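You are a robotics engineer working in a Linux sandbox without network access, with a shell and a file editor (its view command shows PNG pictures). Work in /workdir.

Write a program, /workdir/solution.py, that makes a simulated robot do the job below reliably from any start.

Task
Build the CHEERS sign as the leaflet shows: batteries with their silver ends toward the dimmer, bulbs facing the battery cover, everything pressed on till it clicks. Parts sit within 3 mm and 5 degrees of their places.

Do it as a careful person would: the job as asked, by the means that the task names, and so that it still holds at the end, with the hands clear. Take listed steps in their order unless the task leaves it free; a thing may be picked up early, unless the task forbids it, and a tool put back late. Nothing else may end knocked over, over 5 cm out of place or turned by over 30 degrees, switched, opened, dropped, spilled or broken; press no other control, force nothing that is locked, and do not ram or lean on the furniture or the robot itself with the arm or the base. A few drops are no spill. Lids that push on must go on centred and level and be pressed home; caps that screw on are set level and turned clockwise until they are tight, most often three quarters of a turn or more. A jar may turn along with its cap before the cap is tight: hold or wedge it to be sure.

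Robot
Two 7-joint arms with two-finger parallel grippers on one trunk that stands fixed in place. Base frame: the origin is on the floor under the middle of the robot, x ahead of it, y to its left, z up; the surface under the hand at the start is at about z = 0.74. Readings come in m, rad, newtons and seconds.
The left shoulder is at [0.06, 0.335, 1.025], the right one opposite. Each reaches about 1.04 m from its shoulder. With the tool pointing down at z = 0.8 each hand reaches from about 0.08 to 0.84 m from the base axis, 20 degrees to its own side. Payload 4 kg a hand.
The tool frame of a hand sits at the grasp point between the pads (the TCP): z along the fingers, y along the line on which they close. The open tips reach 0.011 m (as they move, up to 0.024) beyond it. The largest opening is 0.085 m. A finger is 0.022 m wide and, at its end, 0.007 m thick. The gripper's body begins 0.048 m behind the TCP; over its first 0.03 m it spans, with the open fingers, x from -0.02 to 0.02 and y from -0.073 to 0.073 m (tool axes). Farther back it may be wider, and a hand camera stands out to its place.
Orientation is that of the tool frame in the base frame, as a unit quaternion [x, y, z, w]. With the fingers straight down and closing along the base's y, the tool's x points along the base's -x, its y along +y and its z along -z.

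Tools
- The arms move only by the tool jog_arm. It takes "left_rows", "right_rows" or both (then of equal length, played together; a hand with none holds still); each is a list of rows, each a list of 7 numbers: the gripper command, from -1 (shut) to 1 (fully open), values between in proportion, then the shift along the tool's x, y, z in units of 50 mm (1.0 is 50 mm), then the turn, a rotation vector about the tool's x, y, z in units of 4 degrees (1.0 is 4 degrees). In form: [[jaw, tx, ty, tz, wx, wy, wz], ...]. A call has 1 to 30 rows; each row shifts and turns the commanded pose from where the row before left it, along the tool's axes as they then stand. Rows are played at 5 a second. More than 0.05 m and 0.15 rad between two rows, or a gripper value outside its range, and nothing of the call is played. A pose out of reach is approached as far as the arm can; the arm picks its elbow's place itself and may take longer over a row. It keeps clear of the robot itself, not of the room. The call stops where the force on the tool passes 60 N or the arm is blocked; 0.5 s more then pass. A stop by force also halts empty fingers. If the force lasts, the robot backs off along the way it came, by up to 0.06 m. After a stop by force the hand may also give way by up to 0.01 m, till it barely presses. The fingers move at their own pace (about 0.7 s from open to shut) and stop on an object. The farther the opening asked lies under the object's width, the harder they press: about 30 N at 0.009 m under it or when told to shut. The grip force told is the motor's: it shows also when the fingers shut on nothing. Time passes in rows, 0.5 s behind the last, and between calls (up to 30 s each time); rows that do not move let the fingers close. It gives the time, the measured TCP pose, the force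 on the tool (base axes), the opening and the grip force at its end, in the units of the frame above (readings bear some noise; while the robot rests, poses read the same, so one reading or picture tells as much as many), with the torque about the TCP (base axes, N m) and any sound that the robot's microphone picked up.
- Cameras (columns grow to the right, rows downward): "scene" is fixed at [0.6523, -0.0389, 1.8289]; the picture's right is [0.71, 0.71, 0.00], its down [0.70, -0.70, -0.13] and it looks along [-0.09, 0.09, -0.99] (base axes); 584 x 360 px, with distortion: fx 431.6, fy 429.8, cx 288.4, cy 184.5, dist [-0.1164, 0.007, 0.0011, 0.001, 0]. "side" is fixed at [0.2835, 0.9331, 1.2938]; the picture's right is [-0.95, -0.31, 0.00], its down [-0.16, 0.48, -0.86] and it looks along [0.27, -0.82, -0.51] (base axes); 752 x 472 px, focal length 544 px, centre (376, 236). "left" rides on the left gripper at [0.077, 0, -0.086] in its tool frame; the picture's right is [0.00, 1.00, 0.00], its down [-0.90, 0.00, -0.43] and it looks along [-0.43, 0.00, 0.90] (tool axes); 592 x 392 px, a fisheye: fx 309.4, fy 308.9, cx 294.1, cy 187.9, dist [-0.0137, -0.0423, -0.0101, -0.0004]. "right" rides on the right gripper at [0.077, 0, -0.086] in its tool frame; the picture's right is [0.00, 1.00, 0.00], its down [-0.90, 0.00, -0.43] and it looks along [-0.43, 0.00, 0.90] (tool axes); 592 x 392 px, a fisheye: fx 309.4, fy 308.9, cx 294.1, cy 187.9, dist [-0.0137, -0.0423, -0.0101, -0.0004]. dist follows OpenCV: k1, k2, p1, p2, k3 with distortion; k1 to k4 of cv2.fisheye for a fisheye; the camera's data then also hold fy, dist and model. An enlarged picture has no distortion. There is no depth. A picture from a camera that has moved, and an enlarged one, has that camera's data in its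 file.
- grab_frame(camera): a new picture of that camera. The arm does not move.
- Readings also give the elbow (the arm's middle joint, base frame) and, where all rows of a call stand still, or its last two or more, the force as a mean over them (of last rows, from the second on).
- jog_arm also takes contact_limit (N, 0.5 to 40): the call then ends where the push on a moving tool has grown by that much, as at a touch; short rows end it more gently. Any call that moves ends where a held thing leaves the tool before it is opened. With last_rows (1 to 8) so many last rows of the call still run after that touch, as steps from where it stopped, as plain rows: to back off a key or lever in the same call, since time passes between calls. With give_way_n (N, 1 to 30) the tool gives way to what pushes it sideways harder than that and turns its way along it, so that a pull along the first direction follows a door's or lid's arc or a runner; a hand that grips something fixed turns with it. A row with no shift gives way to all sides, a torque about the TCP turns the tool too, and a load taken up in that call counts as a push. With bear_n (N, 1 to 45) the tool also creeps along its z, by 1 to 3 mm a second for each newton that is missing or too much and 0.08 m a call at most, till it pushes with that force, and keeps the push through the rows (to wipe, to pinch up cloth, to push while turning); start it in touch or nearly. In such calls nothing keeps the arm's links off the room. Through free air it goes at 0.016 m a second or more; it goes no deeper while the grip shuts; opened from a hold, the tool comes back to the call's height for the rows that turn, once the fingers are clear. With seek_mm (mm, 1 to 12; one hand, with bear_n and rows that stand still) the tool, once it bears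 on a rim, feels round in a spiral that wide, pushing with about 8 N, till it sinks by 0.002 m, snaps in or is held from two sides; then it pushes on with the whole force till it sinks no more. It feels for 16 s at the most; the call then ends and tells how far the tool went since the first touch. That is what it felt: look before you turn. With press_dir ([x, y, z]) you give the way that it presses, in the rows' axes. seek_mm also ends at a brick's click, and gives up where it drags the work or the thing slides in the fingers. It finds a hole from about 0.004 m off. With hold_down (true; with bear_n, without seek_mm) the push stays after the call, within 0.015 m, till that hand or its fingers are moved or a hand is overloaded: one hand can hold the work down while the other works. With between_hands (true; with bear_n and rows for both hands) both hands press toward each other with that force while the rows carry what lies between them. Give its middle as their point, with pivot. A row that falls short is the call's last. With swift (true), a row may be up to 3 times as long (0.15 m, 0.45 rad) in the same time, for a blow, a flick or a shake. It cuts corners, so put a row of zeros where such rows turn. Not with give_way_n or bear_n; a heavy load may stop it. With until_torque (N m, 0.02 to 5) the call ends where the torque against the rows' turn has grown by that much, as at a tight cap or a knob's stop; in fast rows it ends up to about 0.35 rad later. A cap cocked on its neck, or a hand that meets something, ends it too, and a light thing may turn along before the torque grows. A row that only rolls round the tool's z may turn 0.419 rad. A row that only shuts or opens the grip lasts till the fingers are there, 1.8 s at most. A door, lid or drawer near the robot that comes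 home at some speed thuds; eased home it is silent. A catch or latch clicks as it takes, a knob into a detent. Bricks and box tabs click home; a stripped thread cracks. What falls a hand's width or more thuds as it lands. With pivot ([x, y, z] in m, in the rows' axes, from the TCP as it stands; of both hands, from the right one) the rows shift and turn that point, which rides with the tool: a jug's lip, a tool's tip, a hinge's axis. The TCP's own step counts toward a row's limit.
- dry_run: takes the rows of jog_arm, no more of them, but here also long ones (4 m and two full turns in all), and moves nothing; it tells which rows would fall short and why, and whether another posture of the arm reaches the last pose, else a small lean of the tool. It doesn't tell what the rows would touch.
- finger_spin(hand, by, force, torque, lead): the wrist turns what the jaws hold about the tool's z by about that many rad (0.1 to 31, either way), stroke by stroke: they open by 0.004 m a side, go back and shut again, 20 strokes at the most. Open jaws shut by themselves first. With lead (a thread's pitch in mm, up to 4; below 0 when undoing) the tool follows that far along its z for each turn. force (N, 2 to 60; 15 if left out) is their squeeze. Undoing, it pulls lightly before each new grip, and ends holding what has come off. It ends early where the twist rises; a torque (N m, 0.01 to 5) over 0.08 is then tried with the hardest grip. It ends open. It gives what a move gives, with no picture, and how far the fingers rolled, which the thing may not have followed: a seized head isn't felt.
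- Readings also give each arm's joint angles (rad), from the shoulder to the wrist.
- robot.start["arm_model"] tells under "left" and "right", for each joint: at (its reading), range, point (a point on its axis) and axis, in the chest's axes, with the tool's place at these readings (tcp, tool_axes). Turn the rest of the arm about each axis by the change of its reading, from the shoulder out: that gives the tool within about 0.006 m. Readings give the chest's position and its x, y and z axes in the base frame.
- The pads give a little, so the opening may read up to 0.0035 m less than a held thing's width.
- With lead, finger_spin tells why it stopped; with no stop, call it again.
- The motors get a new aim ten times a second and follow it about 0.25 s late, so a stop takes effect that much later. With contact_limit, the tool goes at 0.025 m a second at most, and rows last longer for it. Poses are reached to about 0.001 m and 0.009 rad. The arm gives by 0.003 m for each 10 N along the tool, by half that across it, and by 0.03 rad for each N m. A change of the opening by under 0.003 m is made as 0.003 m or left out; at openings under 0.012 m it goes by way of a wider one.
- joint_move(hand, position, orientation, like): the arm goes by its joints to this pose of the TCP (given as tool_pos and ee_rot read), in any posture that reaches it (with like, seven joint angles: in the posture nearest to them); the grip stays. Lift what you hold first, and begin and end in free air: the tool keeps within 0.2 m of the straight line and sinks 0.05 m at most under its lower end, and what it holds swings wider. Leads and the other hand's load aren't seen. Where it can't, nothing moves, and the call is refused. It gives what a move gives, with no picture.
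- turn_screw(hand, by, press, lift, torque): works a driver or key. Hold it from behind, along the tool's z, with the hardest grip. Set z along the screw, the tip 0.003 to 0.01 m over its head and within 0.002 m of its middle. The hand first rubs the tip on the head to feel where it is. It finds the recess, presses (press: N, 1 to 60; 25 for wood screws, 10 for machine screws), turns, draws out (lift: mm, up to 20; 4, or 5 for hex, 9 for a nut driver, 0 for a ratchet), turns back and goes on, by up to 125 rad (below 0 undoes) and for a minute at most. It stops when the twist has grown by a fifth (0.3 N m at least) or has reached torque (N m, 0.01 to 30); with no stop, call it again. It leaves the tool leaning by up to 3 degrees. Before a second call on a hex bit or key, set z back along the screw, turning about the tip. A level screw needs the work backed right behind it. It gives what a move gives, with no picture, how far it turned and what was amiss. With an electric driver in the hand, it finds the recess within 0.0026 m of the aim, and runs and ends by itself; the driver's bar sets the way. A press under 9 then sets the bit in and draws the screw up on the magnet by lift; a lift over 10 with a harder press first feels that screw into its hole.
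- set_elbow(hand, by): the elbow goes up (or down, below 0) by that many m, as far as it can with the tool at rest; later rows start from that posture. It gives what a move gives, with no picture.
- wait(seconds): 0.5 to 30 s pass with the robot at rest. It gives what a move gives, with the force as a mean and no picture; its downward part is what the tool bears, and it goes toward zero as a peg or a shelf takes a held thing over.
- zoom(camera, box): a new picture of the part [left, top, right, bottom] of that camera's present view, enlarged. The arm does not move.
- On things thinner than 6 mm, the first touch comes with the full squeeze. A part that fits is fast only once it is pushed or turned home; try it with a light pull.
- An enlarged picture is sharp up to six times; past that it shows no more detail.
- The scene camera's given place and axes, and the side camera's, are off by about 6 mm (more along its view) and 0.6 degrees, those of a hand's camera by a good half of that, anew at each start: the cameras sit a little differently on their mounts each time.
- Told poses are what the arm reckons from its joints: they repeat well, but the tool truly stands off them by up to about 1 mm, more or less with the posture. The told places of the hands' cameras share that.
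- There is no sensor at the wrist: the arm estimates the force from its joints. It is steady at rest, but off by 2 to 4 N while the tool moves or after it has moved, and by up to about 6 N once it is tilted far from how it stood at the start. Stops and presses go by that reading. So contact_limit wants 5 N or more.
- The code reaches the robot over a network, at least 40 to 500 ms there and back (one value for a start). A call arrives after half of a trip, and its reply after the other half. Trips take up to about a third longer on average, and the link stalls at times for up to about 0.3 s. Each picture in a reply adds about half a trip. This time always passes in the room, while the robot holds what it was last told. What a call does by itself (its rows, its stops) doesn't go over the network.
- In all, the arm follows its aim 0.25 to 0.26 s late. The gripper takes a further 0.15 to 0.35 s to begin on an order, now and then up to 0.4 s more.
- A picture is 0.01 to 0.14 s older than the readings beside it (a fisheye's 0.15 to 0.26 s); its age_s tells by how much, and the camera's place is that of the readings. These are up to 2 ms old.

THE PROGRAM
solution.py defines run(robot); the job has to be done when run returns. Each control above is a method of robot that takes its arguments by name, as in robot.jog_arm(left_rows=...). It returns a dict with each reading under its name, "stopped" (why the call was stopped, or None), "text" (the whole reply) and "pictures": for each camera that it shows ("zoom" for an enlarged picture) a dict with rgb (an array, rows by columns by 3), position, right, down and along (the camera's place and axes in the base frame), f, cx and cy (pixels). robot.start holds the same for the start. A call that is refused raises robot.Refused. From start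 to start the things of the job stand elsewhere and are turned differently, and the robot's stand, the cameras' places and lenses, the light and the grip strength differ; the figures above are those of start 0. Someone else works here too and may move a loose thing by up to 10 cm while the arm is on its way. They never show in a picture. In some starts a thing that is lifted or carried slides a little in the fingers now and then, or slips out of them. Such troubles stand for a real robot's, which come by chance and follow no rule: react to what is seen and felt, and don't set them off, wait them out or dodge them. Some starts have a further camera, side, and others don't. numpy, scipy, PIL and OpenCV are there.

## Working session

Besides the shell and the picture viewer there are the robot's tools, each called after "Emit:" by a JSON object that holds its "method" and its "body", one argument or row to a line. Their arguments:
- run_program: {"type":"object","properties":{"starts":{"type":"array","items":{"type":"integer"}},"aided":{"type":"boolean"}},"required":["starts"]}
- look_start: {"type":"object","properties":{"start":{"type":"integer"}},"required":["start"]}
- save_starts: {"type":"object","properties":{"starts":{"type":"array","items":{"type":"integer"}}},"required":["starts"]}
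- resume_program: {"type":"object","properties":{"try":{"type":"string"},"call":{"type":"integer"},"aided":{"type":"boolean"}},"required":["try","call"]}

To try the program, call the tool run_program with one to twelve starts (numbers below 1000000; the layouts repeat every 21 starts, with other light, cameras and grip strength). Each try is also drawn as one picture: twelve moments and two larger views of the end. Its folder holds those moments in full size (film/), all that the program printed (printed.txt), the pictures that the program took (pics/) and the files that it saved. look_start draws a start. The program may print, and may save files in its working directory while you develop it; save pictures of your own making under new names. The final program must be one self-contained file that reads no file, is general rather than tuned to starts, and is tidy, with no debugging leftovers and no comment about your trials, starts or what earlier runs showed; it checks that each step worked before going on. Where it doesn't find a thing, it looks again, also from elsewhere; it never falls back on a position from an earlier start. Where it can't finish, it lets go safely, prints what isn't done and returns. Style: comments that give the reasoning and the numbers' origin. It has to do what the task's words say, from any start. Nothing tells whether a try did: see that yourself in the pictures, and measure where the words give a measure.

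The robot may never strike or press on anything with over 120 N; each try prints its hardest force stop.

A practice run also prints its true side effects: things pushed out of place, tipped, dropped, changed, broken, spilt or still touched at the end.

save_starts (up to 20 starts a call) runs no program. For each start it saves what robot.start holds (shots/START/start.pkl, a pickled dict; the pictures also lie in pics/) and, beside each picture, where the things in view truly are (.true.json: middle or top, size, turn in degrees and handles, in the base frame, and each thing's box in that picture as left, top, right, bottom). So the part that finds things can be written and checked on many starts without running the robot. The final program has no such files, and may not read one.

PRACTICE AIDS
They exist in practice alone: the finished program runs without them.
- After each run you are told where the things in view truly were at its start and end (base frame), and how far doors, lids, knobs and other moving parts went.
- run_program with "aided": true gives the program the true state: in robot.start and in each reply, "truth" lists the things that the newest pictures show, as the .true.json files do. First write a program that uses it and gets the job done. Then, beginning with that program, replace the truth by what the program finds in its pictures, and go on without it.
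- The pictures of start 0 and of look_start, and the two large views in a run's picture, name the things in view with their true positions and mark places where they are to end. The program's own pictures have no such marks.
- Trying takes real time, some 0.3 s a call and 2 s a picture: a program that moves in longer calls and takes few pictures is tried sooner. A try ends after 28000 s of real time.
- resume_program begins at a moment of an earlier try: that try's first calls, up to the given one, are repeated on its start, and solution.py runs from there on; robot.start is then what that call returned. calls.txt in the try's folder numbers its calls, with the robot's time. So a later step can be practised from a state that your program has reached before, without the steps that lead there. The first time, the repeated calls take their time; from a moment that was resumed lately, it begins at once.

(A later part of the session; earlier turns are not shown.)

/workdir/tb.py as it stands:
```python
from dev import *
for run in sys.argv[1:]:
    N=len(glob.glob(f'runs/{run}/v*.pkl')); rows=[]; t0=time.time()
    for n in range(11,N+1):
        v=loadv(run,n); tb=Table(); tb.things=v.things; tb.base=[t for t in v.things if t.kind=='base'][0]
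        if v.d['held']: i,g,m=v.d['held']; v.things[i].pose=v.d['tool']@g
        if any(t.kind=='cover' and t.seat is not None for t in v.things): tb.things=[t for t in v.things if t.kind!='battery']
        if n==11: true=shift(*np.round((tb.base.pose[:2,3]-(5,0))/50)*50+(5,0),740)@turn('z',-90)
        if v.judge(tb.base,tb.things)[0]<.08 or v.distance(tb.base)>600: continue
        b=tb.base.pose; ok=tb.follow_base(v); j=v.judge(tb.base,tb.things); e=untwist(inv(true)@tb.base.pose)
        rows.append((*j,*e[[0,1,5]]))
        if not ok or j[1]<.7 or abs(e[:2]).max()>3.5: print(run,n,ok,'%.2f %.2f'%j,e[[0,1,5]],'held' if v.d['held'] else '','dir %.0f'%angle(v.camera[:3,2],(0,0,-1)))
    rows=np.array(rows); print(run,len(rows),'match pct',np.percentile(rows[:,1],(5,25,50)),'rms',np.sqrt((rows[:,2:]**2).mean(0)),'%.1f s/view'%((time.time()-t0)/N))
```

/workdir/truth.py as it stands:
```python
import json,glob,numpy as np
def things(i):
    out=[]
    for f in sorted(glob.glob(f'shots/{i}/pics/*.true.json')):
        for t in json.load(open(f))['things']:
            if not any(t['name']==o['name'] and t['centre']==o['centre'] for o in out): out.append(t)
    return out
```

```bash
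cd /workdir && cat src/z_dev.py; for f in dev.py ed.py lg.py t3.py t7.py tg.py sv2.py; do echo "#### $f"; cat $f; done
```

```text
# ======================= development only =======================
import pickle, time, traceback, functools
np.set_printoptions(precision=1, suppress=True, linewidth=200)
DEV = {"n": 0, "t": 0, "truth": None, "job": None}
NAME={'battery':'battery','battery cover':'cover','dimmer knob':'knob','shamrock':'shamrock','sign base':'base','cell rest':'rest','leaflet':'leaflet'}
def desc(t):
    up = t.pose[2, :3]
    yaw = heading(t.pose[:3, 2] if t.kind == 'battery' else t.pose[:3, 0])
    return "%s %s yaw %.1f up %s" % (t.kind, t.middle, yaw, np.array2string(up, precision=2))
LOG = open("log.txt", "w"); _print = print
def log(*a): _print("[%6.1f]" % DEV["t"], *a, flush=True, file=LOG)
def print(*a): log("!!", *a); _print("[%.0f]" % DEV["t"], *a)
class Spy:
    def __init__(s, r): s.r = r; s.start = r.start; s.Refused = r.Refused
    def __getattr__(s, name):
        f = getattr(s.r, name)
        def g(**kw):
            try: o = f(**kw)
            except s.Refused as e: log("      ~ refused", name, str(e)[:100]); raise
            DEV["t"] = o.get("time_s", DEV["t"])
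            if name == "zoom": DEV["pic"] = o["pictures"]["zoom"]; DEV["truth"] = o.get("truth")
            extra = [l.replace("the force on the tool changed by as much as was asked","touch").replace("; the commanded pose now lies on the row's line, as far along as the tool got","")[:170] for l in o["text"].split("\n") if l and not l.startswith(("left_", "right_", "chest", "time_s", "left joints", "right joints")) and name != "zoom" and not l.startswith("truth")]
            if extra and name != "wait": log("      ~", name, {k: v for k, v in kw.items() if k in ("contact_limit", "bear_n", "seek_mm")}, " / ".join(extra))
            return o
        return g
def wrap(cls, name):
    def deco(h):
        f = getattr(cls, name)
        setattr(cls, name, lambda *a, **k: h(f, *a, **k))
    return deco
@wrap(Job, "picture")
def _(f, job, arm):
    v = f(job, arm); DEV["n"] += 1; v.n = DEV["n"]
    g = job.held
    ok, jpg = cv2.imencode(".png", DEV["pic"]["rgb"])
    pickle.dump(dict(pic={**DEV["pic"], "rgb": None}, png=jpg, mount=arm.mount.pose, side=arm.side, tool=arm.pose, width=arm.width,
                     blinds=arm.solids(False) + job.planner.other(arm).solids(True), truth=DEV["truth"],
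                     things=[(t.kind, t.pose, t.seat) for t in job.table.things],
                     held=g and (job.table.things.index(g.thing), g.grip, PINCHES[g.thing.kind][0].middle if g.pinch not in PINCHES[g.thing.kind] else g.pinch.middle)), open("v%03d.pkl" % v.n, "wb"))
    return v
@wrap(Table, "update")
def _(f, tb, v):
    before = {t: t.pose for t in tb.things}; t0 = time.process_time()
    f(tb, v)
    for t in before:
        if t not in tb.things: log("   v%d  - lost" % v.n, desc(t))
        elif t.seat is None and t.kind != 'base' and norm(t.middle - Thing(t.kind, before[t]).middle) > 3: log("   v%d  * moved" % v.n, desc(t), t.middle - Thing(t.kind, before[t]).middle)
    for t in tb.things:
        if t not in before: log("   v%d  + new" % v.n, desc(t), "%.2f %.2f" % v.judge(t, tb.things))
@wrap(Table, "follow_base")
def _(f, tb, v):
    b = tb.base.pose; r = f(tb, v); d = untwist(inv(b) @ tb.base.pose); j = v.judge(tb.base, tb.things)
    if not r or norm(d[:2]) > 2.5 or (j[0] > 0.08 and j[1] < 0.7): log("   v%d  base" % v.n, r, d, "%.2f %.2f" % j)
    return r
@wrap(Job, "calibrate")
def _(f, job, arm):
    f(job, arm); log("calibrated", arm.side, np.array2string(untwist(inv(shift(77,0,-86)@turn('y',-25.45)@turn('z',90))@arm.mount.pose), precision=2), desc(job.table.base))
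@wrap(Job, "find_leaflet")
def _(f, job):
    f(job); t = job.table.things[-1]; log("leaflet", t.pose[:3, 3], heading(t.pose[:3, 0]))
@wrap(Job, "measure_grip")
def _(f, job, v):
    g = job.held; m = np.array(g.pinch.middle, float); a = g.grip
    f(job, v)
    log("   v%d  grip" % v.n, carry(g.grip, m)[0], "d", carry(g.grip, m)[0] - carry(a, m)[0], untwist(g.grip @ inv(a))[3:], "%.2f %.2f" % v.judge(g.thing, job.table.things), "w %.1f" % g.arm.width, "" if g.trusted else "UNTRUSTED")
@wrap(Job, "take")
def _(f, job, g):
    log("TAKE", g.arm.side, desc(g.thing), "pinch", PINCHES[g.thing.kind].index(g.pinch), "slant %.0f lean %.0f open %.0f" % (slant(g.tool), np.degrees(np.arcsin(g.tool[2, 1])), g.opening))
    f(job, g)
@wrap(Job, "set_down")
def _(f, job, m):
    log(" PUT", desc(Thing(m.grasp.thing.kind, m.target))); f(job, m)
@wrap(Job, "fit")
def _(f, job, m, seat):
    log(" FIT", m.grasp.thing.kind); f(job, m, seat)
@wrap(Job, "lower")
def _(f, job, arm, goal, *a):
    r = f(job, arm, goal, *a); log("      lower h %.1f" % r, arm.clicked, "err", (arm.pose - goal)[:2, 3], untwist(arm.pose @ inv(goal))[3:]); DEV["goal"] = goal; return r
@wrap(Arm, "press")
def _(f, arm, force, **k):
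    r = f(arm, force, **k); log("      press", force, k, arm.clicked, (arm.pose - DEV["goal"])[:3, 3]); return r
@wrap(Job, "confirm")
def _(f, job, t, arm):
    n = DEV["n"]; f(job, t, arm); log("   confirmed", t.kind, "after", DEV["n"] - n)
    truth(t)
@wrap(Job, "identify")
def _(f, job, t):
    log("IDENTIFY", desc(t)); f(job, t)
@wrap(Job, "search")
def _(f, job, k, r, d):
    log("SEARCH", k, r); x = f(job, k, r, d); log("   search ->", x); return x
@wrap(Job, "examine")
def _(f, job, k, p):
    log("EXAMINE", k, p, "from v%d" % (DEV["n"] + 1)); f(job, k, p)
    for t in job.table.loose():
        if t.examined and norm(t.middle - p) < 90:
            log("   ->", desc(t), "%.2f" % t.match, "askew", t.askew); truth(t)
def truth(t):
    if DEV["truth"]:
        T = DEV["truth"]; T = T["things"] if isinstance(T, dict) else T
        T = [x for x in T if (NAME.get(x["name"]) or x["name"][0].upper()) == t.kind]
        if T: c = min(T, key=lambda x: norm(np.array(x["centre"]) * 1000 - t.middle)); log("   truth", c["name"], c["centre"], c["yaw"], c.get("tilt"), "mine", t.middle, "%.0f" % angle(t.pose[:3, 2], (0, 0, 1)))
_run = run
def run(robot):
    try: _run(Spy(robot))
    except Exception: traceback.print_exc(file=__import__("sys").stdout)
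    print("END pictures", DEV["n"])
#### dev.py
import pickle, json, time, sys, glob
exec(''.join(open(f).read() for f in sorted(glob.glob('src/p[1-9]_*.py'))))
np.set_printoptions(precision=2,suppress=True,linewidth=170)
NAME={'battery':'battery','battery cover':'cover','dimmer knob':'knob','shamrock':'shamrock','sign base':'base','cell rest':'rest','leaflet':'leaflet'}
def tthing(t):
    n=NAME.get(t['name']) or t['name'][0].upper()
    T=shift(*np.array(t['centre'])*1000)@turn('z',t['yaw'])
    if n=='leaflet': return Thing(n,shift(t['centre'][0]*1000,t['centre'][1]*1000,740)@turn('z',t['yaw'])@shift(y=-96))
    if n in FIGURES and t['tilt']>45: T=T@turn('x',t['tilt'])
    if n=='battery': T=T@turn('y',90)
    else: T=T@shift(z=-t['size'][2]*500)
    if n=='base': T[2,3]=740
    return Thing(n,T)
def overlay(view,things,scale=1):
    im=np.clip(view.rgb*190,0,255).astype(np.uint8)[:,:,::-1].copy()
    im=cv2.resize(im,None,fx=scale,fy=scale,interpolation=cv2.INTER_CUBIC)
    d=view.drawing(things)
    for m,col in((view.blind,(255,0,255)),(d[0]==UNKNOWN,(255,128,0))):
        cs,_=cv2.findContours(m.astype(np.uint8),cv2.RETR_LIST,cv2.CHAIN_APPROX_NONE)
        cv2.drawContours(im,[c*scale for c in cs],-1,col,1)
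    for t in things:
        P,N,C=view.rim(t,things,d); px=view.pixels(P,t.pose); e=view.edges(px,N,C,3)
        for p,x in zip(px,e): cv2.circle(im,tuple(np.round((p+.5)*scale-.5).astype(int).tolist()),1 if scale>1 else 0,(0,255,0) if abs(x)<1.5 else (0,0,255),-1)
    return im
PAL=np.array([(200,200,200),(0,220,255),(0,170,0),(255,60,0),(0,0,0),(30,70,120),(255,255,255),(130,130,130),(140,190,230),(0,150,200),(0,0,255),(255,0,255)],np.uint8)
def blinds_for(T,w): return [carry(T,block(*b)) for b in finger_boxes(w,fingertip(w))+hand_boxes(w,fingertip(w))[:3]]
def loadv(run,n):
    d=pickle.load(open(glob.glob(f'runs/{run}*/v{n:03d}.pkl')[0],'rb'))
    pic=dict(d['pic']); pic['rgb']=cv2.imdecode(d['png'],cv2.IMREAD_COLOR)
    v=View(pic,d['tool'],Mount(d['mount'] if abs(d['mount'][0,3])>40 else NOM@d['mount']),d['blinds']); v.raw=pic['rgb']; v.d=d; v.n=n
    v.things=[Thing(*t) for t in d['things']]
    return v
def desc(t):
    up = t.pose[2, :3]
    yaw = heading(t.pose[:3, 2] if t.kind == 'battery' else t.pose[:3, 0])
    return "%s %s yaw %.1f up %s" % (t.kind, t.middle, yaw, np.array2string(up, precision=2))
def grid(ims,cols,out,width=None):
    if width: ims=[cv2.resize(i,(width,int(width*i.shape[0]/i.shape[1])),interpolation=cv2.INTER_AREA) for i in ims]
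    while len(ims)%cols: ims=ims+[np.zeros_like(ims[0])]
    cv2.imwrite(out,np.vstack([np.hstack(ims[i:i+cols]) for i in range(0,len(ims),cols)]))
def load008(s,ns=range(1,17)):
    M=pickle.load(open('mounts008.pkl','rb'))[s]; mounts={k:Mount(NOM@p) for k,p in M.items()}; vs=[]
    for n in ns:
        d=pickle.load(open(f'runs/008_start{s}/v{n:03d}.pkl','rb'))
        pic=dict(d['pic']); pic['rgb']=cv2.imdecode(d['png'],cv2.IMREAD_COLOR)
        v=View(pic,d['tool'],mounts[d['side']],d['blinds']); v.raw=pic['rgb']; v.d=d; v.n=n; vs.append(v)
    return vs,[Thing(*t) for t in d['things']]
ST=[1,2,3,4,6,7,8,9,10,11,12]
CN='TABLE YELLOW GREEN BLUE BLACK BROWN CREAM GREY TAN BRASS RED UNKNOWN'.split()
NOM=shift(77,0,-86)@turn('y',-25.45)@turn('z',90)
#### ed.py
def sub(f,a,b,n=1):
    s=open(f).read(); assert s.count(a)>=1,(f,a); assert n==0 or s.count(a)==n,(f,a,s.count(a)); open(f,'w').write(s.replace(a,b))
def between(f,a,b,new):
    s=open(f).read(); assert s.count(a)==1,(f,a,s.count(a)); i=s.index(a); j=s.index(b,i+1) if b else len(s); open(f,'w').write(s[:i]+new+s[j:])
P1,P2,P3,P4,P5,P6,P7,DV='src/p1_geometry.py src/p2_shapes.py src/p3_vision.py src/p4_table.py src/p5_arm.py src/p6_planner.py src/p7_job.py src/z_dev.py'.split()
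#### lg.py
import sys,re,glob
# compact log: python lg.py RUN [t0 t1] [all]
for d in sorted(glob.glob(f'runs/{sys.argv[1]}*')):
    print('==',d); t0,t1=(float(sys.argv[2]),float(sys.argv[3])) if len(sys.argv)>3 else (0,1e9)
    for l in open(d+'/log.txt'):
        m=re.match(r'\[\s*([\d.]+)\]',l)
        if not m or not t0<=float(m[1])<=t1: continue
        if 'all' not in sys.argv:
            if re.search(r'confirmed \w+ after 1$|truth|touch$|heard: snap$|FIT|calibrated|leaflet \[',l.strip()): continue
            m=re.search(r'lower h (\S+) \w+ err \[\s*(\S+)\s+(\S+?)\s*\]',l)
            if m and abs(float(m[2]))<1.6 and abs(float(m[3]))<1.6 and float(m[1])<6.5: continue
            m=re.search(r'press 25 \{\} True \[\s*(\S+)\s+(\S+)',l)
            if m and abs(float(m[1]))<2 and abs(float(m[2]))<2: continue
            m=re.search(r'grip .* d \[(.*?)\] \[(.*?)\] (\S+) (\S+)',l)
            if m and max(abs(float(x)) for x in m[1].split())<1.6 and max(abs(float(x)) for x in m[2].split())<2.5 and float(m[4])>.55: continue
            m=re.search(r'base True \[(.*?)\] (\S+) (\S+)',l)
            if m and max(abs(float(x)) for x in m[1].split())<4.5 and float(m[3])>.58: continue
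            m=re.search(r'\+ new .* (\S+)$',l)
            if m and float(m[1])>.8 and int(re.search(r'v(\d+)',l)[1])<=16: continue
            if 'short' in sys.argv and (re.search(r'TAKE .* pinch [01] slant \d+ lean -?0 open (28|45|36|61|32)',l) or 'PUT' in l): continue
        l=re.sub(r' +',' ',l.strip()).replace('up [ 0. 1. -0.03]','down').replace('up [-0. 1. -0.03]','down').replace('up [0. 0. 1.]','std').replace('up [-1. 0. 0.]','').replace('up [-1. 0. -0.]','')
        print(l[:170])
#### t3.py
from dev import *
import truth
ORDER=[("battery",shift(x,y,37)@turn('y',90)) for x,y in HOLDERS]+[("cover",shift(*HOLDERS[1],26)),("knob",shift(*DIMMER,26))]+[(k,shift(*s,26)) for k,s in zip(["shamrock",*"CHEERS","shamrock"],SOCKETS)]
class R: pass
def sim(i,verbose=False,jit=0):
    r=R(); r.start=pickle.load(open(f'shots/{i}/start.pkl','rb'))
    arms=[Arm(r,'left'),Arm(r,'right')]; tb=Table(); tb.things=[tthing(t) for t in truth.things(i)]
    for t in tb.things:
        if t.kind in FIGURES: t.pose=raised(t.pose,740-carry(t.pose,CORNERS[t.kind])[:,2].min())
    tb.base=next((t for t in tb.things if t.kind=='base'),None)
    if tb.base is None:
        tb.base=Thing('base',shift(605,150,740)@turn('z',-90)); tb.things+=[tb.base,Thing('rest',shift(715,150,740)@turn('z',-90))]
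    if jit:
        rng=np.random.default_rng(jit+i)
        for t in tb.loose():
            for _ in range(20):
                a=rng.uniform(0,6.28); P=shift(*(t.middle+rng.uniform(0,100)*np.array([np.cos(a),np.sin(a),0])))@turn('z',rng.uniform(-40,40))@shift(*-t.middle)@t.pose
                if Relief([o for o in tb.things if o is not t],1).clearance(P,thing_skin(t.kind))>-3 and rng.random()<.3 and P[0,3]<tb.base.pose[0,3]+230: t.pose=P; break
    pl=Planner(arms,tb)
    for a in arms: a.joints=pl.PARKED
    out=[];t0=time.time();tmax=0;trav=0;nl=0
    for kind,seat in ORDER:
        s=kind[:3]+':'
        for n in range(6):
            t1=time.time(); m=pl.plan(kind,tb.base.pose@seat); tmax=max(tmax,time.time()-t1)
            if m is None: s+='FAIL'; break
            g=m.grasp; a=g.arm; o=pl.other(a)
            try:
                w=[o.joints]+pl.way(o,pl.PARKED,gripper_skin(85,0),pl.airspace()); o.joints=pl.PARKED; trav+=abs(np.diff(w,axis=0)).max(1).sum()
                w=[a.joints]+pl.way(a,g.joints,g.skin,pl.airspace()); a.joints=g.joints; trav+=abs(np.diff(w,axis=0)).max(1).sum(); nl+=len(w)-1
                w=[a.joints]+pl.way(a,m.joints,g.laden_skin,pl.airspace(g.thing)); a.joints=m.joints; trav+=abs(np.diff(w,axis=0)).max(1).sum(); nl+=len(w)-1
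            except Setback:
                s+='NOWAY'; print('noway',kind,a.side,'o',o.joints,'a',a.joints,'pick',g.joints,'put',m.joints,'\n',o.chain(o.joints)[1][0][[3,6,9]].round().tolist(),a.chain(a.joints)[1][0][[3,6,9]].round().tolist(),tb.base.pose[:2,3])
                return
            lean=np.degrees(np.arcsin(abs(g.tool[2,1])))
            s+=('' if g.thing.kind==kind else '('+g.thing.kind+')')+a.side[0].upper()+str(PINCHES[g.thing.kind].index(g.pinch))+('/%d'%round(lean) if lean>3 else '')+{7:'',5:'t',3.5:'T',2.5:'TT'}.get((g.opening-g.pinch.width)/2,'')
            if verbose: print(kind,a.side,g.pinch,'slant',round(slant(g.tool)),round(slant(m.target@inv(g.grip))),g.thing.middle,Thing(g.thing.kind,m.target).middle,g.joints,m.joints)
            g.thing.pose=m.target
            if m.final: g.thing.seat=seat; break
        out.append(s)
    print(i,' '.join(out),'| %.0fs max %.1f trav %.0f legs %d'%(time.time()-t0,tmax,trav/.33,nl),flush=True)
if __name__=='__main__':
    for i in eval(sys.argv[1]): sim(i,len(sys.argv)>2 and sys.argv[2]=='v',int(sys.argv[3]) if len(sys.argv)>3 else 0)
#### t7.py
from dev import *
import truth
JJ=[]
def cmp(tb,T):
    miss=[];used=set();errs=[]
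    for t in T:
        if t.kind in('leaflet',): continue
        c=[x for x in tb.things if x.kind==t.kind and norm(x.middle-t.middle)<12]
        if not c: miss.append(desc(t)); continue
        x=c[0]; used.add(x)
        if t.kind=='battery': a=angle(x.pose[:3,2],t.pose[:3,2])
        else: a=min(norm(untwist(inv(x.pose@w)@t.pose)[3:]) for w in twins(t.kind))
        JJ.append(x.sided) if x.kind in REVERSALS and x.sided==0 and print('unsided',desc(x)) else 0; errs.append((norm((x.middle-t.middle)),a))
        if a>6 or errs[-1][0]>5: print('    OFF',desc(x),'true',desc(t))
    for m in miss: print('    MISS',m)
    for x in tb.things:
        if x not in used and x.kind!='leaflet': print('    FALSE',desc(x))
    print('    err max',np.max(errs,0),'mean',np.mean(errs,0))
if __name__=='__main__':
  for s in eval(sys.argv[1]):
    vs,T=load008(s); T=[tthing(t) for t in truth.things(s)]; tb=Table(); t0=time.time()
    ok=tb.find_base(vs[0]); b=next(t for t in T if t.kind=='base')
    print(s,ok,untwist(inv(b.pose)@tb.base.pose),'%.1f'%(time.time()-t0),)
    t0=time.time(); lf=sighted_leaflet(vs[8],vs[9],tb.base); tl=[t for t in T if t.kind=='leaflet']
    0 and print('    leaflet',lf and (lf.pose[:2,3],heading(lf.pose[:3,0])),tl and (tl[0].pose[:2,3],heading(tl[0].pose[:3,0])),'%.1f'%(time.time()-t0))
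    if lf: tb.things.append(lf)
    t0=time.time()
    for v in vs[10:]:
        before=list(tb.things); tb.follow_base(v); tb.update(v)
        for t in before:
            if t not in tb.things: print('    v%d lost'%v.n,desc(t),np.round(v.judge(t,tb.things+[t]),2))
    print('    t %.1f'%(time.time()-t0)); cmp(tb,T)
#### tg.py
# in-hand estimates against the truth
from dev import *
import types
def truth_of(v,t):
    T=v.d['truth']; T=T['things'] if isinstance(T,dict) else T
    T=[x for x in T if (NAME.get(x['name']) or x['name'][0].upper())==t.kind]
    return min(T,key=lambda x:norm(np.array(x['centre'])*1000-t.middle)) if T else None
if __name__=='__main__':
  for run in sys.argv[1:]:
    N=len(glob.glob(f'runs/{run}/v*.pkl'))
    for n in range(17,N+1):
        d=pickle.load(open(f'runs/{run}/v{n:03d}.pkl','rb'))
        if not d['held'] or not d['truth']: continue
        i,g,m=d['held']; kind=d['things'][i][0]
        if kind not in FIGURES or abs(m[2]-50)>1: continue
        v=loadv(run,n); th=v.things; t=th[i]; t.pose=v.tool@g; p0=t.pose; m0=t.middle
        job=types.SimpleNamespace(held=types.SimpleNamespace(thing=t,grip=g,pinch=PINCHES[kind][0],arm=types.SimpleNamespace(pose=v.tool,width=v.d['width'])),table=types.SimpleNamespace(things=th))
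        Job.measure_grip(job,v)
        c=truth_of(v,t)
        if not c: continue
        C=np.array(c['centre'])*1000
        print(run[-7:],n,kind[:2],'true tilt',c['tilt'],'yaw',c['yaw'],'| before tilt %.1f err'%angle(p0[:3,2],(0,0,1)),(m0-C).round(1),'| after tilt %.1f yaw %.1f err'%(angle(t.pose[:3,2],(0,0,1)),heading(t.pose[:3,0])),(t.middle-C).round(1),'%.2f %.2f'%v.judge(t,th))
#### sv2.py
# python sv2.py run:n run:n ...  -> overlay and colour classes side by side
from dev import *
ims=[]
for a in sys.argv[1:]:
    run,n=a.split(':'); v=loadv(run,int(n)); th=v.things
    if v.d['held']: i,g,m=v.d['held']; th[i].pose=v.d['tool']@g
    im=overlay(v,th,1); cv2.putText(im,a,(5,25),0,.7,(0,255,255),2); ims+=[im,PAL[v.colours]]
grid(ims,4,'v/a.png',450)
```

```bash
cd /workdir && export OMP_NUM_THREADS=1 && sed -i 's/tb=Table()/tb=Table(k for k,_ in STEPS)/' t3.py t7.py tb.py && sed -i 's/thing=t,grip=g,/thing=t,grip=g,trusted=True,/' tg.py && sed -i "s/'%.2f %.2f'%v.judge(t,th))/'%.2f %.2f'%v.judge(t,th),job.held.trusted)/" tg.py && (timeout 560 python t7.py "ST" > /tmp/t7.txt 2>&1 & timeout 560 python t3.py "range(0,20)" > /tmp/t3.txt 2>&1; wait); cat /tmp/t7.txt; cat /tmp/t3.txt
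```

```text
1 True [ 0.17  0.7   0.    0.    0.   -0.26] 0.2
    t 9.6
    err max [2.46 3.82] mean [1.19 0.63]
2 True [ 0.07  0.48  0.    0.    0.   -0.08] 0.2
    t 8.8
    err max [2.87 3.49] mean [1.5  0.76]
3 True [-0.21 -0.24  0.    0.    0.    0.13] 0.2
    t 9.8
    err max [2.01 2.23] mean [0.88 0.5 ]
4 True [-0.5  -0.09  0.    0.    0.   -0.03] 0.2
    t 10.4
    OFF rest [728.98 160.45 743.  ] yaw 87.1 up [0. 0. 1.] true rest [724. 159. 743.] yaw -93.0 up [0. 0. 1.]
    err max [5.19 5.97] mean [2.1  0.68]
6 True [-0.21  1.9   0.    0.    0.   -0.41] 0.2
    t 9.7
    OFF knob [ 703.22 -158.85  748.6 ] yaw 8.1 up [0. 0. 1.] true knob [ 703.  -158.   748.6] yaw 120.0 up [0. 0. 1.]
    err max [3.71 6.87] mean [2.19 0.9 ]
7 True [ 0.26  0.25  0.    0.    0.   -0.08] 0.2
    t 8.8
    OFF rest [711.87 119.4  743.  ] yaw 84.2 up [0. 0. 1.] true rest [709. 128. 743.] yaw -96.0 up [0. 0. 1.]
    MISS shamrock [ 388.21 -129.86  751.01] yaw -56.0 up [ 0.    1.   -0.03]
    err max [9.07 1.63] mean [1.45 0.37]
8 True [ 0.15  0.07  0.    0.    0.   -0.13] 0.2
    t 7.8
    MISS E [ 670. -231.  751.] yaw 62.0 up [ 0.    1.   -0.03]
    err max [4.   5.95] mean [1.62 0.83]
9 True [0.3  0.   0.   0.   0.   0.02] 0.2
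    v14 lost rest [665.23 251.28 743.  ] yaw 90.2 up [0. 0. 1.] [1.   0.77]
    t 7.6
    MISS R [410. 405. 751.] yaw 78.0 up [ 0.    1.   -0.03]
    err max [2.1  3.13] mean [0.96 0.71]
10 True [ 0.22  1.56  0.    0.    0.   -0.39] 0.2
    t 9.2
    OFF knob [735.54 -76.14 748.6 ] yaw 7.2 up [0. 0. 1.] true knob [735.  -75.  748.6] yaw 61.0 up [0. 0. 1.]
    err max [3.86 6.15] mean [1.74 0.85]
11 True [-0.06  0.48  0.    0.    0.   -0.1 ] 0.2
    v14 lost rest [665.05 249.76 743.  ] yaw 90.0 up [0. 0. 1.] [1.   0.77]
    t 10.2
    OFF knob [325.62   6.44 748.6 ] yaw 4.1 up [0. 0. 1.] true knob [325.    7.  748.6] yaw 103.0 up [0. 0. 1.]
    err max [2.14 6.08] mean [0.95 0.69]
12 True [-0.93  1.37  0.    0.    0.   -0.13] 0.2
    t 10.4
    err max [2.92 2.85] mean [1.31 0.44]
0 bat:L0 bat:L0 bat:R6/6TTL0 cov:L0 kno:L0 sha:R1L0 C:R1L0 H:L1L1L0 E:R1L0 E:L1L1L0 R:L1L0 S:L1L1R0 sha:R1L0 | 11s max 5.1 trav 304 legs 79
1 bat:L0 bat:L0 bat:R0/6 cov:L0 kno:L0 sha:R1L0 C:L1L0 H:L1L0 E:L1L0 E:R1L0 R:L1R0 S:L1R0 sha:R1R1L0 | 6s max 0.9 trav 279 legs 77
2 bat:L0 bat:L0 bat:L0 cov:L0 kno:L0 sha:R1L0 C:R1L1L0 H:L1L0 E:L1L0 E:R1L1L0 R:L1L0 S:L1/6tL1R0 sha:R1L0 | 6s max 0.6 trav 318 legs 90
3 bat:L0 bat:L0 bat:R0R0 cov:L0 kno:R0 sha:R1L0 C:R1R1L0 H:L1L1L0 E:L1L1L0 E:R1L1R0 R:L1L1R0 S:L1L1R0 sha:R1L0 | 8s max 0.5 trav 347 legs 81
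4 bat:L0 bat:L0 bat:L2tL0 cov:L0/6 kno:L0 sha:R1L0 C:R1L0 H:L1L0 E:L1L0 E:R1R1L0 R:L1L0 S:L1L1R0 sha:R1R0 | 7s max 0.9 trav 275 legs 86
5 bat:L0 bat:L0 bat:L0 cov:L2/11L0 kno:L0 sha:R1L0 C:R1L1L0 H:L1L1L0 E:L1/6L1L0 E:R1R1L0 R:L3L1R0 S:L1L1R0 sha:R1R0 | 8s max 0.8 trav 316 legs 91
6 bat:L0 bat:R0 bat:R0 cov:L0 kno:R0 sha:R1L0 C:R1L1L0 H:L1L1L0 E:L1L0 E:L1L1L0 R:L1L0 S:L1L1R0 sha:L1L1R0 | 7s max 0.6 trav 325 legs 84
7 bat:L0 bat:L0 bat:R0 cov:R0R0 kno:R0 sha:L1L0 C:R1R1L0 H:L1L0 E:L1L1L0 E:R1L1R0 R:L1L0 S:L1L1R0 sha:L1R1R0 | 7s max 0.4 trav 324 legs 100
8 bat:L0 bat:L0 bat:L2L0 cov:L0 kno:L0 sha:R1L0 C:R1L0 H:L1L0 E:L1L0 E:R1R1L0 R:L1L1L0 S:L1L1L0 sha:L1L1R0 | 7s max 0.6 trav 267 legs 85
9 bat:L0/6 bat:L0 bat:L6tL0 cov:L0 kno:L0 sha:R1L0 C:R1L1L0 H:L1L0 E:L1L0 E:R1L0 R:L1L1L0 S:L1L0 sha:R1R1L0 | 7s max 1.1 trav 311 legs 87
10 bat:L0 bat:L0 bat:R0 cov:R0L0 kno:R0 sha:R1L0 C:R1L1L0 H:R1L1L0 E:R1L1L0 E:L1L1L0 R:L1L0 S:L1L1R0 sha:R1L0 | 7s max 0.4 trav 338 legs 88
11 bat:L0 bat:L0 bat:R0 cov:L0 kno:L0 sha:R1L0 C:R1L0 H:L1L0 E:R1L0 E:L1L0 R:L1/6L1L0 S:L2tL1L0 sha:R2TR0 | 9s max 1.4 trav 280 legs 86
12 bat:L0 bat:L0 bat:R0 cov:L0 kno:R0 sha:R1L0 C:R1L1L0 H:L1L1L0 E:L1L0 E:R1R1L0 R:L1L1R0 S:L1R0 sha:L1R0 | 6s max 0.6 trav 336 legs 84
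13 bat:L0 bat:R0 bat:L0L0 cov:L0 kno:R0 sha:R1L0 C:R1L1L0 H:L1L0 E:L1L0 E:L1L1L0 R:L1L1L0 S:L1L0 sha:R1L0 | 7s max 0.6 trav 304 legs 91
14 bat:L0/6 bat:L3L0 bat:L6tL0 cov:L0/6 kno:L0 sha:R1L0 C:R1L0 H:L2tL1tL1L1L0 E:L1L0 E:L1L1L0 R:L1L1L0 S:L1L0 sha:R1L1R0 | 10s max 1.7 trav 342 legs 95
15 bat:R0 bat:L0 bat:L0 cov:L0 kno:R0 sha:R1L1L0 C:R1L0 H:L1L1L0 E:L1L0 E:R1R1L0 R:L1tR0 S:L1L1R0 sha:R1R1L0 | 7s max 0.5 trav 315 legs 82
16 bat:L0 bat:R0 bat:L0 cov:L0/6 kno:L0 sha:L1L0 C:R1L0 H:L1L1L0 E:R1L0 E:L1L1L0 R:L1L0 S:L1R1L0 sha:R1L0 | 6s max 0.5 trav 306 legs 79
17 bat:L0 bat:L0 bat:L0 cov:L0 kno:L0 sha:L1L1L0 C:R1L0 H:L1L0 E:L1L0 E:L1L0 R:L1L1L0 S:L1L0 sha:R1R1L0 | 6s max 0.7 trav 281 legs 91
18 bat:L0 bat:R0 bat:R6tL0 cov:L0/6 kno:R0 sha:R1L0 C:R1L0 H:L2tR1L0 E:L1L0 E:R1L0 R:L1L1R0 S:L1R0 sha:R1R0 | 7s max 1.3 trav 305 legs 79
19 bat:L0 bat:L0 bat:R0R0 cov:L0/6 kno:R0 sha:R1L0 C:R1L0 H:L1L1L0 E:L1L0 E:R1L0 R:L1L0 S:L1R0 sha:R1R0 | 5s max 0.3 trav 304 legs 75
```

```bash
cd /workdir && export OMP_NUM_THREADS=1 && (timeout 560 python tg.py 016_start9 016_start6 016_start10 > /tmp/a.txt 2>&1 & timeout 560 python tg.py 016_start8 016_start11 016_start7 > /tmp/b.txt 2>&1; wait); cat /tmp/a.txt /tmp/b.txt | sed -e 's/true tilt//; s/before tilt/b/; s/after tilt/a/; s/  */ /g' | cut -c1-150
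```

```text
_start9 45 sh 0 yaw -90.0 | b 0.1 err [-0.1 0.4 0.3] | a 0.1 yaw -90.2 err [-0.2 -0.1 0.3] 0.30 0.97 True
_start9 46 sh 0 yaw -89.0 | b 0.1 err [-0.2 0.2 0.3] | a 0.1 yaw -89.8 err [-0.2 -0.1 0.3] 0.31 0.98 True
_start9 53 C 0 yaw -89.0 | b 0.2 err [-0.8 1.7 -0.2] | a 0.2 yaw -89.9 err [-0.7 0.1 -0.2] 0.34 0.96 True
_start9 54 C 1 yaw -90.0 | b 0.2 err [-0.7 0.3 0.5] | a 0.3 yaw -90.4 err [-0.6 -0.1 0.5] 0.31 0.97 True
_start9 59 H 0 yaw -90.0 | b 0.2 err [-0.3 -0.9 -0.1] | a 0.3 yaw -90.2 err [-0.2 -0.3 -0.1] 0.34 0.79 True
_start9 60 H 1 yaw -90.0 | b 0.2 err [-0.4 -0.4 0.1] | a 0.2 yaw -89.8 err [-0.4 -0.8 0.1] 0.23 0.99 True
_start9 70 E 0 yaw -90.0 | b 0.2 err [ 0.2 -1.9 0.1] | a 0.2 yaw -90.2 err [ 0.4 -0.6 0.1] 0.38 0.88 True
_start9 71 E 2 yaw -90.0 | b 0.3 err [ 0.3 -1.1 -0. ] | a 0.4 yaw -89.9 err [ 0.4 -0.3 -0.1] 0.19 0.83 True
_start9 81 E 0 yaw -90.0 | b 0.2 err [ 0.1 -1.7 -0.3] | a 0.1 yaw -90.0 err [ 0.2 -0.4 -0.3] 0.38 0.91 True
_start9 82 E 2 yaw -90.0 | b 0.2 err [-0.2 -1.7 7.1] | a 0.2 yaw -90.1 err [-0.2 -1.3 -0.3] 0.22 0.96 True
_start9 83 E 2 yaw -90.0 | b 0.6 err [ 0.4 -2. 6.6] | a 0.6 yaw -90.0 err [ 0.2 -2. -0.8] 0.21 0.98 True
_start9 84 E 5 yaw -90.0 | b 4.5 err [-0.7 -1.5 6.5] | a 4.5 yaw -89.9 err [-0.2 -1.6 -0.7] 0.25 0.81 True
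_start9 86 E 0 yaw -90.0 | b 0.1 err [-0.6 0. 7.4] | a 0.1 yaw -90.2 err [-0.4 0.7 1.5] 0.42 0.92 True
_start9 87 E 1 yaw -90.0 | b 0.2 err [ 0.3 -1.5 0.4] | a 0.2 yaw -90.3 err [ 0.3 -0.7 0.4] 0.25 0.97 True
_start9 94 R 0 yaw -91.0 | b 0.2 err [0. 0.8 0.1] | a 0.2 yaw -90.3 err [ 0.3 0. -0. ] 0.38 0.92 True
_start9 95 R 0 yaw -91.0 | b 0.1 err [-0.1 -0.4 0.7] | a 0.1 yaw -90.1 err [-0.1 -0.7 -3.4] 0.26 0.88 True
_start9 100 S 1 yaw -90.0 | b 0.1 err [0.2 1. 0.1] | a 0.2 yaw -90.0 err [0.2 1.1 0.1] 0.35 0.97 True
_start9 101 S 1 yaw -90.0 | b 0.2 err [ 0.2 1. -0.1] | a 0.3 yaw -90.0 err [ 0.2 1. -0.1] 0.29 0.97 True
_start9 108 sh 0 yaw -90.0 | b 0.2 err [0.1 0.1 0.3] | a 0.2 yaw -90.3 err [0.2 0.7 0.3] 0.37 0.98 True
_start9 109 sh 0 yaw -90.0 | b 0.3 err [-0. 1. 0.4] | a 0.4 yaw -90.0 err [0. 1.4 0.3] 0.29 0.99 True
_start6 43 sh 0 yaw -90.0 | b 0.2 err [ 0.3 -0.2 0. ] | a 0.2 yaw -89.8 err [ 0.4 -0.5 0.1] 0.31 0.97 True
_start6 44 sh 0 yaw -90.0 | b 0.4 err [0.7 0.3 0.6] | a 0.4 yaw -89.8 err [ 0.7 -0. 0.6] 0.29 0.97 True
_start6 51 C 0 yaw -91.0 | b 0.0 err [ 0.2 0.9 -0.3] | a 0.1 yaw -90.1 err [-0.3 0.9 -0.3] 0.33 0.96 True
_start6 52 C 3 yaw -91.0 | b 0.2 err [-0.5 0.1 -0.6] | a 0.2 yaw -89.9 err [-0.5 0.5 -0.6] 0.31 0.97 True
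_start6 53 C 3 yaw -91.0 | b 1.8 err [-0.3 0.6 -0.4] | a 1.8 yaw -89.7 err [-0.2 0.2 -0.5] 0.31 0.96 True
_start6 54 C 3 yaw -90.0 | b 1.5 err [ 0.1 -0. -0.7] | a 1.4 yaw -89.5 err [ 0.2 -0.5 -0.7] 0.30 0.94 True
_start6 56 C 2 yaw -90.0 | b 0.3 err [ 0.3 -0.2 -0.1] | a 0.4 yaw -89.6 err [ 0.1 2.5 -2.7] 0.35 0.96 True
_start6 57 C 3 yaw -90.0 | b 0.3 err [-0.3 -0.6 0.3] | a 0.2 yaw -89.5 err [-0.2 -0.5 0.3] 0.31 0.97 True
_start6 58 C 3 yaw -90.0 | b 1.1 err [-0.4 -0.3 0.3] | a 1.0 yaw -89.6 err [-0.5 -0.8 0.3] 0.33 0.92 True
_start6 59 C 3 yaw -90.0 | b 1.1 err [-0.3 0.3 0. ] | a 1.1 yaw -89.6 err [-0.4 -0.1 -0. ] 0.33 0.97 True
_start6 66 H 0 yaw -89.0 | b 0.2 err [0. 0.2 0.2] | a 0.2 yaw -89.3 err [0.1 0.5 0.2] 0.37 0.94 True
_start6 67 H 1 yaw -90.0 | b 0.4 err [-0.4 0.4 0.1] | a 0.5 yaw -89.5 err [-0.3 0.3 0.1] 0.32 0.97 True
_start6 72 E 0 yaw -90.0 | b 0.3 err [-0.3 -0.8 0.7] | a 0.2 yaw -89.6 err [-0.3 -0. 0.7] 0.38 0.93 True
_start6 73 E 2 yaw -89.0 | b 0.3 err [ 0.4 -1.4 0.6] | a 0.3 yaw -89.0 err [ 0.5 -0.2 0.6] 0.18 0.85 True
_start6 80 E 0 yaw -89.0 | b 0.1 err [-0.4 -1.1 -0.4] | a 0.2 yaw -89.0 err [-0.4 -0. -0.4] 0.39 0.94 True
_start6 81 E 2 yaw -90.0 | b 0.4 err [-0. -2.2 0. ] | a 0.4 yaw -89.4 err [-0. -1.4 -0. ] 0.23 0.86 True
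_start6 86 R 0 yaw -90.0 | b 0.2 err [-0.1 -0.5 0.5] | a 0.3 yaw -89.6 err [-0.1 0.1 0.5] 0.34 0.96 True
_start6 87 R 1 yaw -89.0 | b 0.4 err [0.2 0.5 0.3] | a 0.4 yaw -89.0 err [0.2 0.3 0.3] 0.31 0.97 True
_start6 94 S 0 yaw -89.0 | b 0.1 err [0.1 0.2 0.4] | a 0.1 yaw -89.3 err [ 0.3 -0. 0.4] 0.36 0.97 True
_start6 95 S 3 yaw -90.0 | b 0.1 err [ 1.2 -0.3 0.5] | a 0.1 yaw -89.8 err [ 1.1 -0.2 0.5] 0.28 0.97 True
_start6 102 sh 0 yaw -90.0 | b 0.3 err [0.8 0.1 0.4] | a 0.4 yaw -89.5 err [0.8 0.2 0.4] 0.36 0.97 True
_start6 103 sh 1 yaw -90.0 | b 0.3 err [0.7 0.1 0.7] | a 0.4 yaw -90.0 err [0.7 0.5 0.6] 0.28 0.98 True
start10 51 sh 0 yaw -90.0 | b 0.2 err [0.6 0.3 0.2] | a 0.2 yaw -90.1 err [ 0.7 -0.3 0.2] 0.30 0.96 True
start10 52 sh 0 yaw -90.0 | b 0.3 err [ 0.6 -0.1 -0.5] | a 0.3 yaw -89.6 err [ 0.6 -0.4 -0.5] 0.28 0.97 True
start10 59 C 0 yaw -89.0 | b 0.2 err [-0.6 -0.3 0.2] | a 0.2 yaw -89.6 err [-0.5 -0.2 0.2] 0.32 0.91 True
start10 60 C 2 yaw -90.0 | b 0.4 err [0.2 0. 0.5] | a 0.4 yaw -89.9 err [0.2 0.5 0.5] 0.31 0.97 True
start10 67 H 0 yaw -90.0 | b 0.2 err [ 0. -0.2 0.4] | a 0.4 yaw -90.0 err [ 0. -0.1 0.4] 0.34 0.85 True
start10 68 H 1 yaw -90.0 | b 0.2 err [-0.1 -0.5 -0.5] | a 0.3 yaw -89.8 err [ 0.1 -1.3 -0.5] 0.23 0.97 True
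start10 75 E 0 yaw -90.0 | b 0.3 err [-0. -1.5 0.2] | a 0.3 yaw -89.9 err [ 0. -0.1 0.2] 0.39 0.93 True
start10 76 E 1 yaw -90.0 | b 0.1 err [ 0.6 -1.2 0.4] | a 0.2 yaw -90.0 err [ 0.7 -0.3 0.4] 0.22 0.90 True
start10 83 E 0 yaw -90.0 | b 0.1 err [-0.1 -1.6 -0.2] | a 0.2 yaw -89.6 err [-0. -0.1 -0.2] 0.37 0.94 True
start10 84 E 1 yaw -90.0 | b 0.4 err [ 0.4 -1.5 0. ] | a 0.4 yaw -89.6 err [ 0.5 -0.7 -0. ] 0.24 0.87 True
start10 89 R 0 yaw -89.0 | b 0.2 err [ 0.2 -0.7 0.1] | a 0.2 yaw -89.6 err [ 0.2 -0.7 0.1] 0.36 0.92 True
start10 90 R 0 yaw -89.0 | b 0.2 err [-0.1 -0.3 0. ] | a 0.2 yaw -89.7 err [-0. -0.9 -0. ] 0.22 0.85 True
start10 97 S 1 yaw -90.0 | b 0.1 err [ 0.5 -0.2 0.8] | a 0.1 yaw -89.7 err [ 0.6 -0.6 0.8] 0.37 0.97 True
start10 98 S 1 yaw -90.0 | b 0.3 err [ 0.6 -1.3 0.5] | a 0.3 yaw -89.7 err [ 0.7 -1.3 0.5] 0.31 0.97 True
start10 103 sh 0 yaw -90.0 | b 0.3 err [-0.3 -0.7 0.3] | a 0.3 yaw -89.9 err [-0.4 0. 0.2] 0.28 0.97 True
start10 104 sh 0 yaw -90.0 | b 0.3 err [-0.4 -0.2 -0. ] | a 0.3 yaw -89.4 err [-0.4 0. -0.1] 0.25 0.98 True
_start8 47 sh 0 yaw -90.0 | b 0.2 err [-0.2 0.2 0.7] | a 0.2 yaw -89.8 err [ 0.3 -0.4 0.7] 0.33 0.96 True
_start8 48 sh 1 yaw -90.0 | b 0.2 err [0.4 0. 0.7] | a 0.3 yaw -89.8 err [ 0.4 -0.4 0.7] 0.30 0.97 True
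_start8 59 C 21 yaw -91.0 | b 0.3 err [-0.2 -2.4 17. ] | a 0.2 yaw -90.2 err [-0.1 0.3 -2.2] 0.42 0.95 True
_start8 60 C 23 yaw -90.0 | b 0.3 err [ 0.6 -4. 17. ] | a 0.3 yaw -89.8 err [ 0.8 0.3 -2.2] 0.46 0.95 True
_start8 61 C 23 yaw -90.0 | b 0.1 err [-0. -5. 16.5] | a 0.1 yaw -90.2 err [ 0.1 -0. -2.7] 0.44 0.95 True
_start8 62 C 20 yaw -90.0 | b 0.2 err [-0.3 -2.8 18.2] | a 0.2 yaw -90.2 err [-0.1 0.9 -1. ] 0.41 0.96 True
_start8 63 C 20 yaw -90.0 | b 0.2 err [-0.1 -4.6 17.6] | a 0.2 yaw -90.2 err [-0. 0.4 -1.5] 0.41 0.96 True
_start8 64 C 22 yaw -90.0 | b 0.2 err [ 0.1 -4.1 17. ] | a 0.2 yaw -90.0 err [-0. -0.8 -8.7] 0.42 0.97 True
_start8 65 C 23 yaw -90.0 | b 0.1 err [ 0.5 -5.1 17. ] | a 0.1 yaw -90.3 err [ 0.6 -0.8 -8.7] 0.41 0.97 True
_start8 66 C 24 yaw -90.0 | b 0.1 err [-0.2 -5.8 17.6] | a 0.2 yaw -90.2 err [-0.2 -0.9 -8.1] 0.40 0.97 True
_start8 67 C 19 yaw -120.0 | b 0.1 err [-1.3 -2.6 17.1] | a 0.1 yaw -119.9 err [ 0.7 0.4 -1.7] 0.63 0.91 True
_start8 68 C 20 yaw -120.0 | b 0.2 err [-1.8 -3.6 17. ] | a 0.2 yaw -120.2 err [ 0.7 0.6 -1.6] 0.63 0.90 True
_start8 69 C 20 yaw -120.0 | b 0.2 err [-2.3 -3.6 16.7] | a 0.2 yaw -119.8 err [ 0.3 0.6 -1.9] 0.63 0.90 True
start11 46 sh 0 yaw -89.0 | b 0.1 err [-0.1 -0.9 0.5] | a 0.1 yaw -89.9 err [-0.3 -1.3 0.5] 0.30 0.98 True
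start11 47 sh 0 yaw -89.0 | b 0.4 err [-0.5 -0.7 0.3] | a 0.4 yaw -89.8 err [-0.4 -1.1 0.2] 0.30 0.98 True
start11 52 C 0 yaw -90.0 | b 0.2 err [-0.5 0.7 0.1] | a 0.2 yaw -90.2 err [-0.3 -0.6 0.1] 0.32 0.97 True
start11 53 C 1 yaw -90.0 | b 0.0 err [-0.9 -0.5 0.6] | a 0.0 yaw -90.3 err [-0.9 -0.9 0.6] 0.31 0.95 True
start11 58 H 0 yaw -89.0 | b 0.2 err [-0.9 1.5 -0.3] | a 0.2 yaw -89.4 err [-0.9 1.8 -0.3] 0.37 0.94 True
start11 59 H 1 yaw -90.0 | b 0.4 err [-0.5 1.7 0.1] | a 0.5 yaw -89.8 err [-0.5 1.6 0.1] 0.32 0.97 True
start11 64 E 0 yaw -90.0 | b 0.2 err [-0.2 -2.1 -0.3] | a 0.2 yaw -90.0 err [-0.1 -1.1 -0.3] 0.37 0.82 True
start11 65 E 2 yaw -90.0 | b 0.5 err [-1.1 -2.1 0.2] | a 0.5 yaw -90.0 err [-1. -1.5 0.2] 0.24 0.63 True
start11 70 E 0 yaw -90.0 | b 0.2 err [-1.1 -2.4 0.1] | a 0.2 yaw -89.9 err [-0.9 -1. 0.1] 0.37 0.85 True
start11 71 E 3 yaw -90.0 | b 0.2 err [-1. -3. -0.2] | a 0.2 yaw -90.0 err [-1. -2.5 -0.2] 0.25 0.76 True
start11 72 E 3 yaw -90.0 | b 0.1 err [-0.6 -2.6 -0.6] | a 0.1 yaw -90.0 err [-0.6 -1.8 -0.6] 0.13 0.69 True
start11 73 E 3 yaw -90.0 | b 0.2 err [-0.8 -3.7 -0.2] | a 0.3 yaw -90.1 err [-0.7 -2.7 -0.2] 0.30 0.92 True
_start7 49 sh 0 yaw -90.0 | b 0.1 err [-0.1 -0.1 0.1] | a 0.1 yaw -89.7 err [0. 0.6 0.1] 0.37 0.98 True
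_start7 50 sh 0 yaw -90.0 | b 0.2 err [ 0.6 0.1 -0.3] | a 0.2 yaw -90.2 err [ 0.4 0.6 -0.3] 0.34 0.97 True
_start7 57 C 0 yaw -89.0 | b 0.2 err [-0.1 0.7 -0.1] | a 0.2 yaw -89.7 err [ 0. -0. -0.1] 0.34 0.97 True
_start7 58 C 1 yaw -89.0 | b 0.3 err [ 0. 0.2 -0.2] | a 0.3 yaw -89.7 err [ 0. -0.4 -0.2] 0.28 0.96 True
_start7 63 H 0 yaw -90.0 | b 0.0 err [ 0.4 -0.5 -0.2] | a 0.1 yaw -90.0 err [ 0.4 -0.4 -0.2] 0.35 0.89 True
_start7 64 H 1 yaw -90.0 | b 0.3 err [ 0.2 -0.7 0.5] | a 0.2 yaw -90.1 err [ 0.2 -1.3 0.5] 0.22 0.92 True
_start7 71 E 0 yaw -91.0 | b 0.2 err [ 0.7 -1.7 0.4] | a 0.2 yaw -90.3 err [ 0.7 -0.4 0.4] 0.36 0.93 True
_start7 72 E 2 yaw -90.0 | b 0.0 err [ 0. -1.6 -0.1] | a 0.0 yaw -90.2 err [ 0.1 -0.9 -0.1] 0.18 0.88 True
_start7 79 E 0 yaw -91.0 | b 0.1 err [-0.2 -1.9 -0.1] | a 0.1 yaw -90.5 err [-0.5 -1. 0.1] 0.40 0.87 True
_start7 80 E 1 yaw -91.0 | b 0.0 err [-0. -0.9 -0.5] | a 0.2 yaw -90.6 err [ 0.1 -0.5 -0.4] 0.35 0.95 True
_start7 85 R 0 yaw -90.0 | b 0.0 err [ 0. -0.4 0.4] | a 0.1 yaw -90.3 err [-0. -0.6 0.4] 0.36 0.91 True
_start7 86 R 1 yaw -90.0 | b 0.5 err [ 0.4 -0.5 0. ] | a 0.5 yaw -89.9 err [ 0.5 -0.9 -0. ] 0.22 0.90 True
_start7 93 S 0 yaw -90.0 | b 0.3 err [-0.3 -0.2 -0.1] | a 0.3 yaw -90.2 err [-0.5 -0.1 -0.1] 0.33 0.97 True
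_start7 94 S 0 yaw -90.0 | b 0.3 err [-0.7 0.4 -0.5] | a 0.3 yaw -90.2 err [-0.7 0.5 -0.5] 0.32 0.97 True
_start7 101 sh 1 yaw -90.0 | b 0.3 err [0.4 0.6 0.1] | a 0.3 yaw -90.0 err [ 0.8 -0.2 0.1] 0.43 0.92 True
_start7 102 sh 1 yaw -90.0 | b 0.1 err [ 0.5 -0.8 0.7] | a 0.0 yaw -90.0 err [ 0.5 -1.3 0.7] 0.25 0.91 True
```

```bash
cd /workdir && export OMP_NUM_THREADS=1 && ls runs/016_start11/v*.pkl | wc -l && python lg.py 016_start11 1000 3000 | tail -30; python sv2.py 016_start11:74 016_start11:75 016_start11:76 016_start11:77 016_start11:78 016_start11:79
```

```text
131
== runs/016_start11
[1018.9] !! Setback: the fingers did not close on the E as they should
[1020.6] TAKE left E [579.1 224.8 814.2] yaw -89.7 up [0.01 0.02 1. ] pinch 0 slant 16 lean 1 open 32
[1039.9] !! Setback: the fingers did not close on the E as they should
[1041.6] TAKE left E [579.1 224.8 814.2] yaw -89.7 up [0.01 0.02 1. ] pinch 0 slant 1 lean -1 open 32
[1070.0] !! Setback: the fingers did not close on the E as they should
[1071.6] TAKE left E [579.1 224.8 814.2] yaw -89.7 up [0.01 0.02 1. ] pinch 0 slant 16 lean -1 open 32
[1091.0] !! Setback: the fingers did not close on the E as they should
[1092.6] TAKE left E [579.1 224.8 814.2] yaw -89.7 up [0.01 0.02 1. ] pinch 0 slant 17 lean 5 open 32
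[1097.4] v78 - lost E [573. 228.2 804.6] yaw -77.8 up [0.01 0.02 1. ]
[1097.4] !! Setback: the E is not where it was
[1097.4] SEARCH E count(0)
[1137.8] v84 * moved R [707.4 433.5 750.6] yaw -5.7 down [-0.6 3.3 0. ]
[1148.6] SEARCH E count(1)
[1180.5] v93 * moved rest [663.1 250.4 743. ] yaw 90.3 std [-3. -1. 0.]
[1223.6] SEARCH E count(2)
[1246.6] v105 * moved S [462.7 452.3 750.6] yaw -38.2 down [ 1.4 -2.8 0. ]
[1250.3] v106 * moved R [708.7 430.6 750.6] yaw -5.4 down [ 2.4 -2.2 0. ]
[1263.0] v109 * moved rest [666.7 249.3 743. ] yaw 89.9 std [ 3.3 -0.7 0. ]
[1299.0] SEARCH E count(3)
[1334.3] v124 - lost rest [666.7 251.3 743. ] yaw 90.1 std
[1334.3] v124 + new rest [665. 251.2 743. ] yaw 90.0 std 1.00 0.76
[1364.0] SEARCH E count(4)
[1364.0] !! Giving up, as no E is to be seen where it can be taken. Not done: E, R, S, shamrock
[1367.4] !! END pictures 131
```

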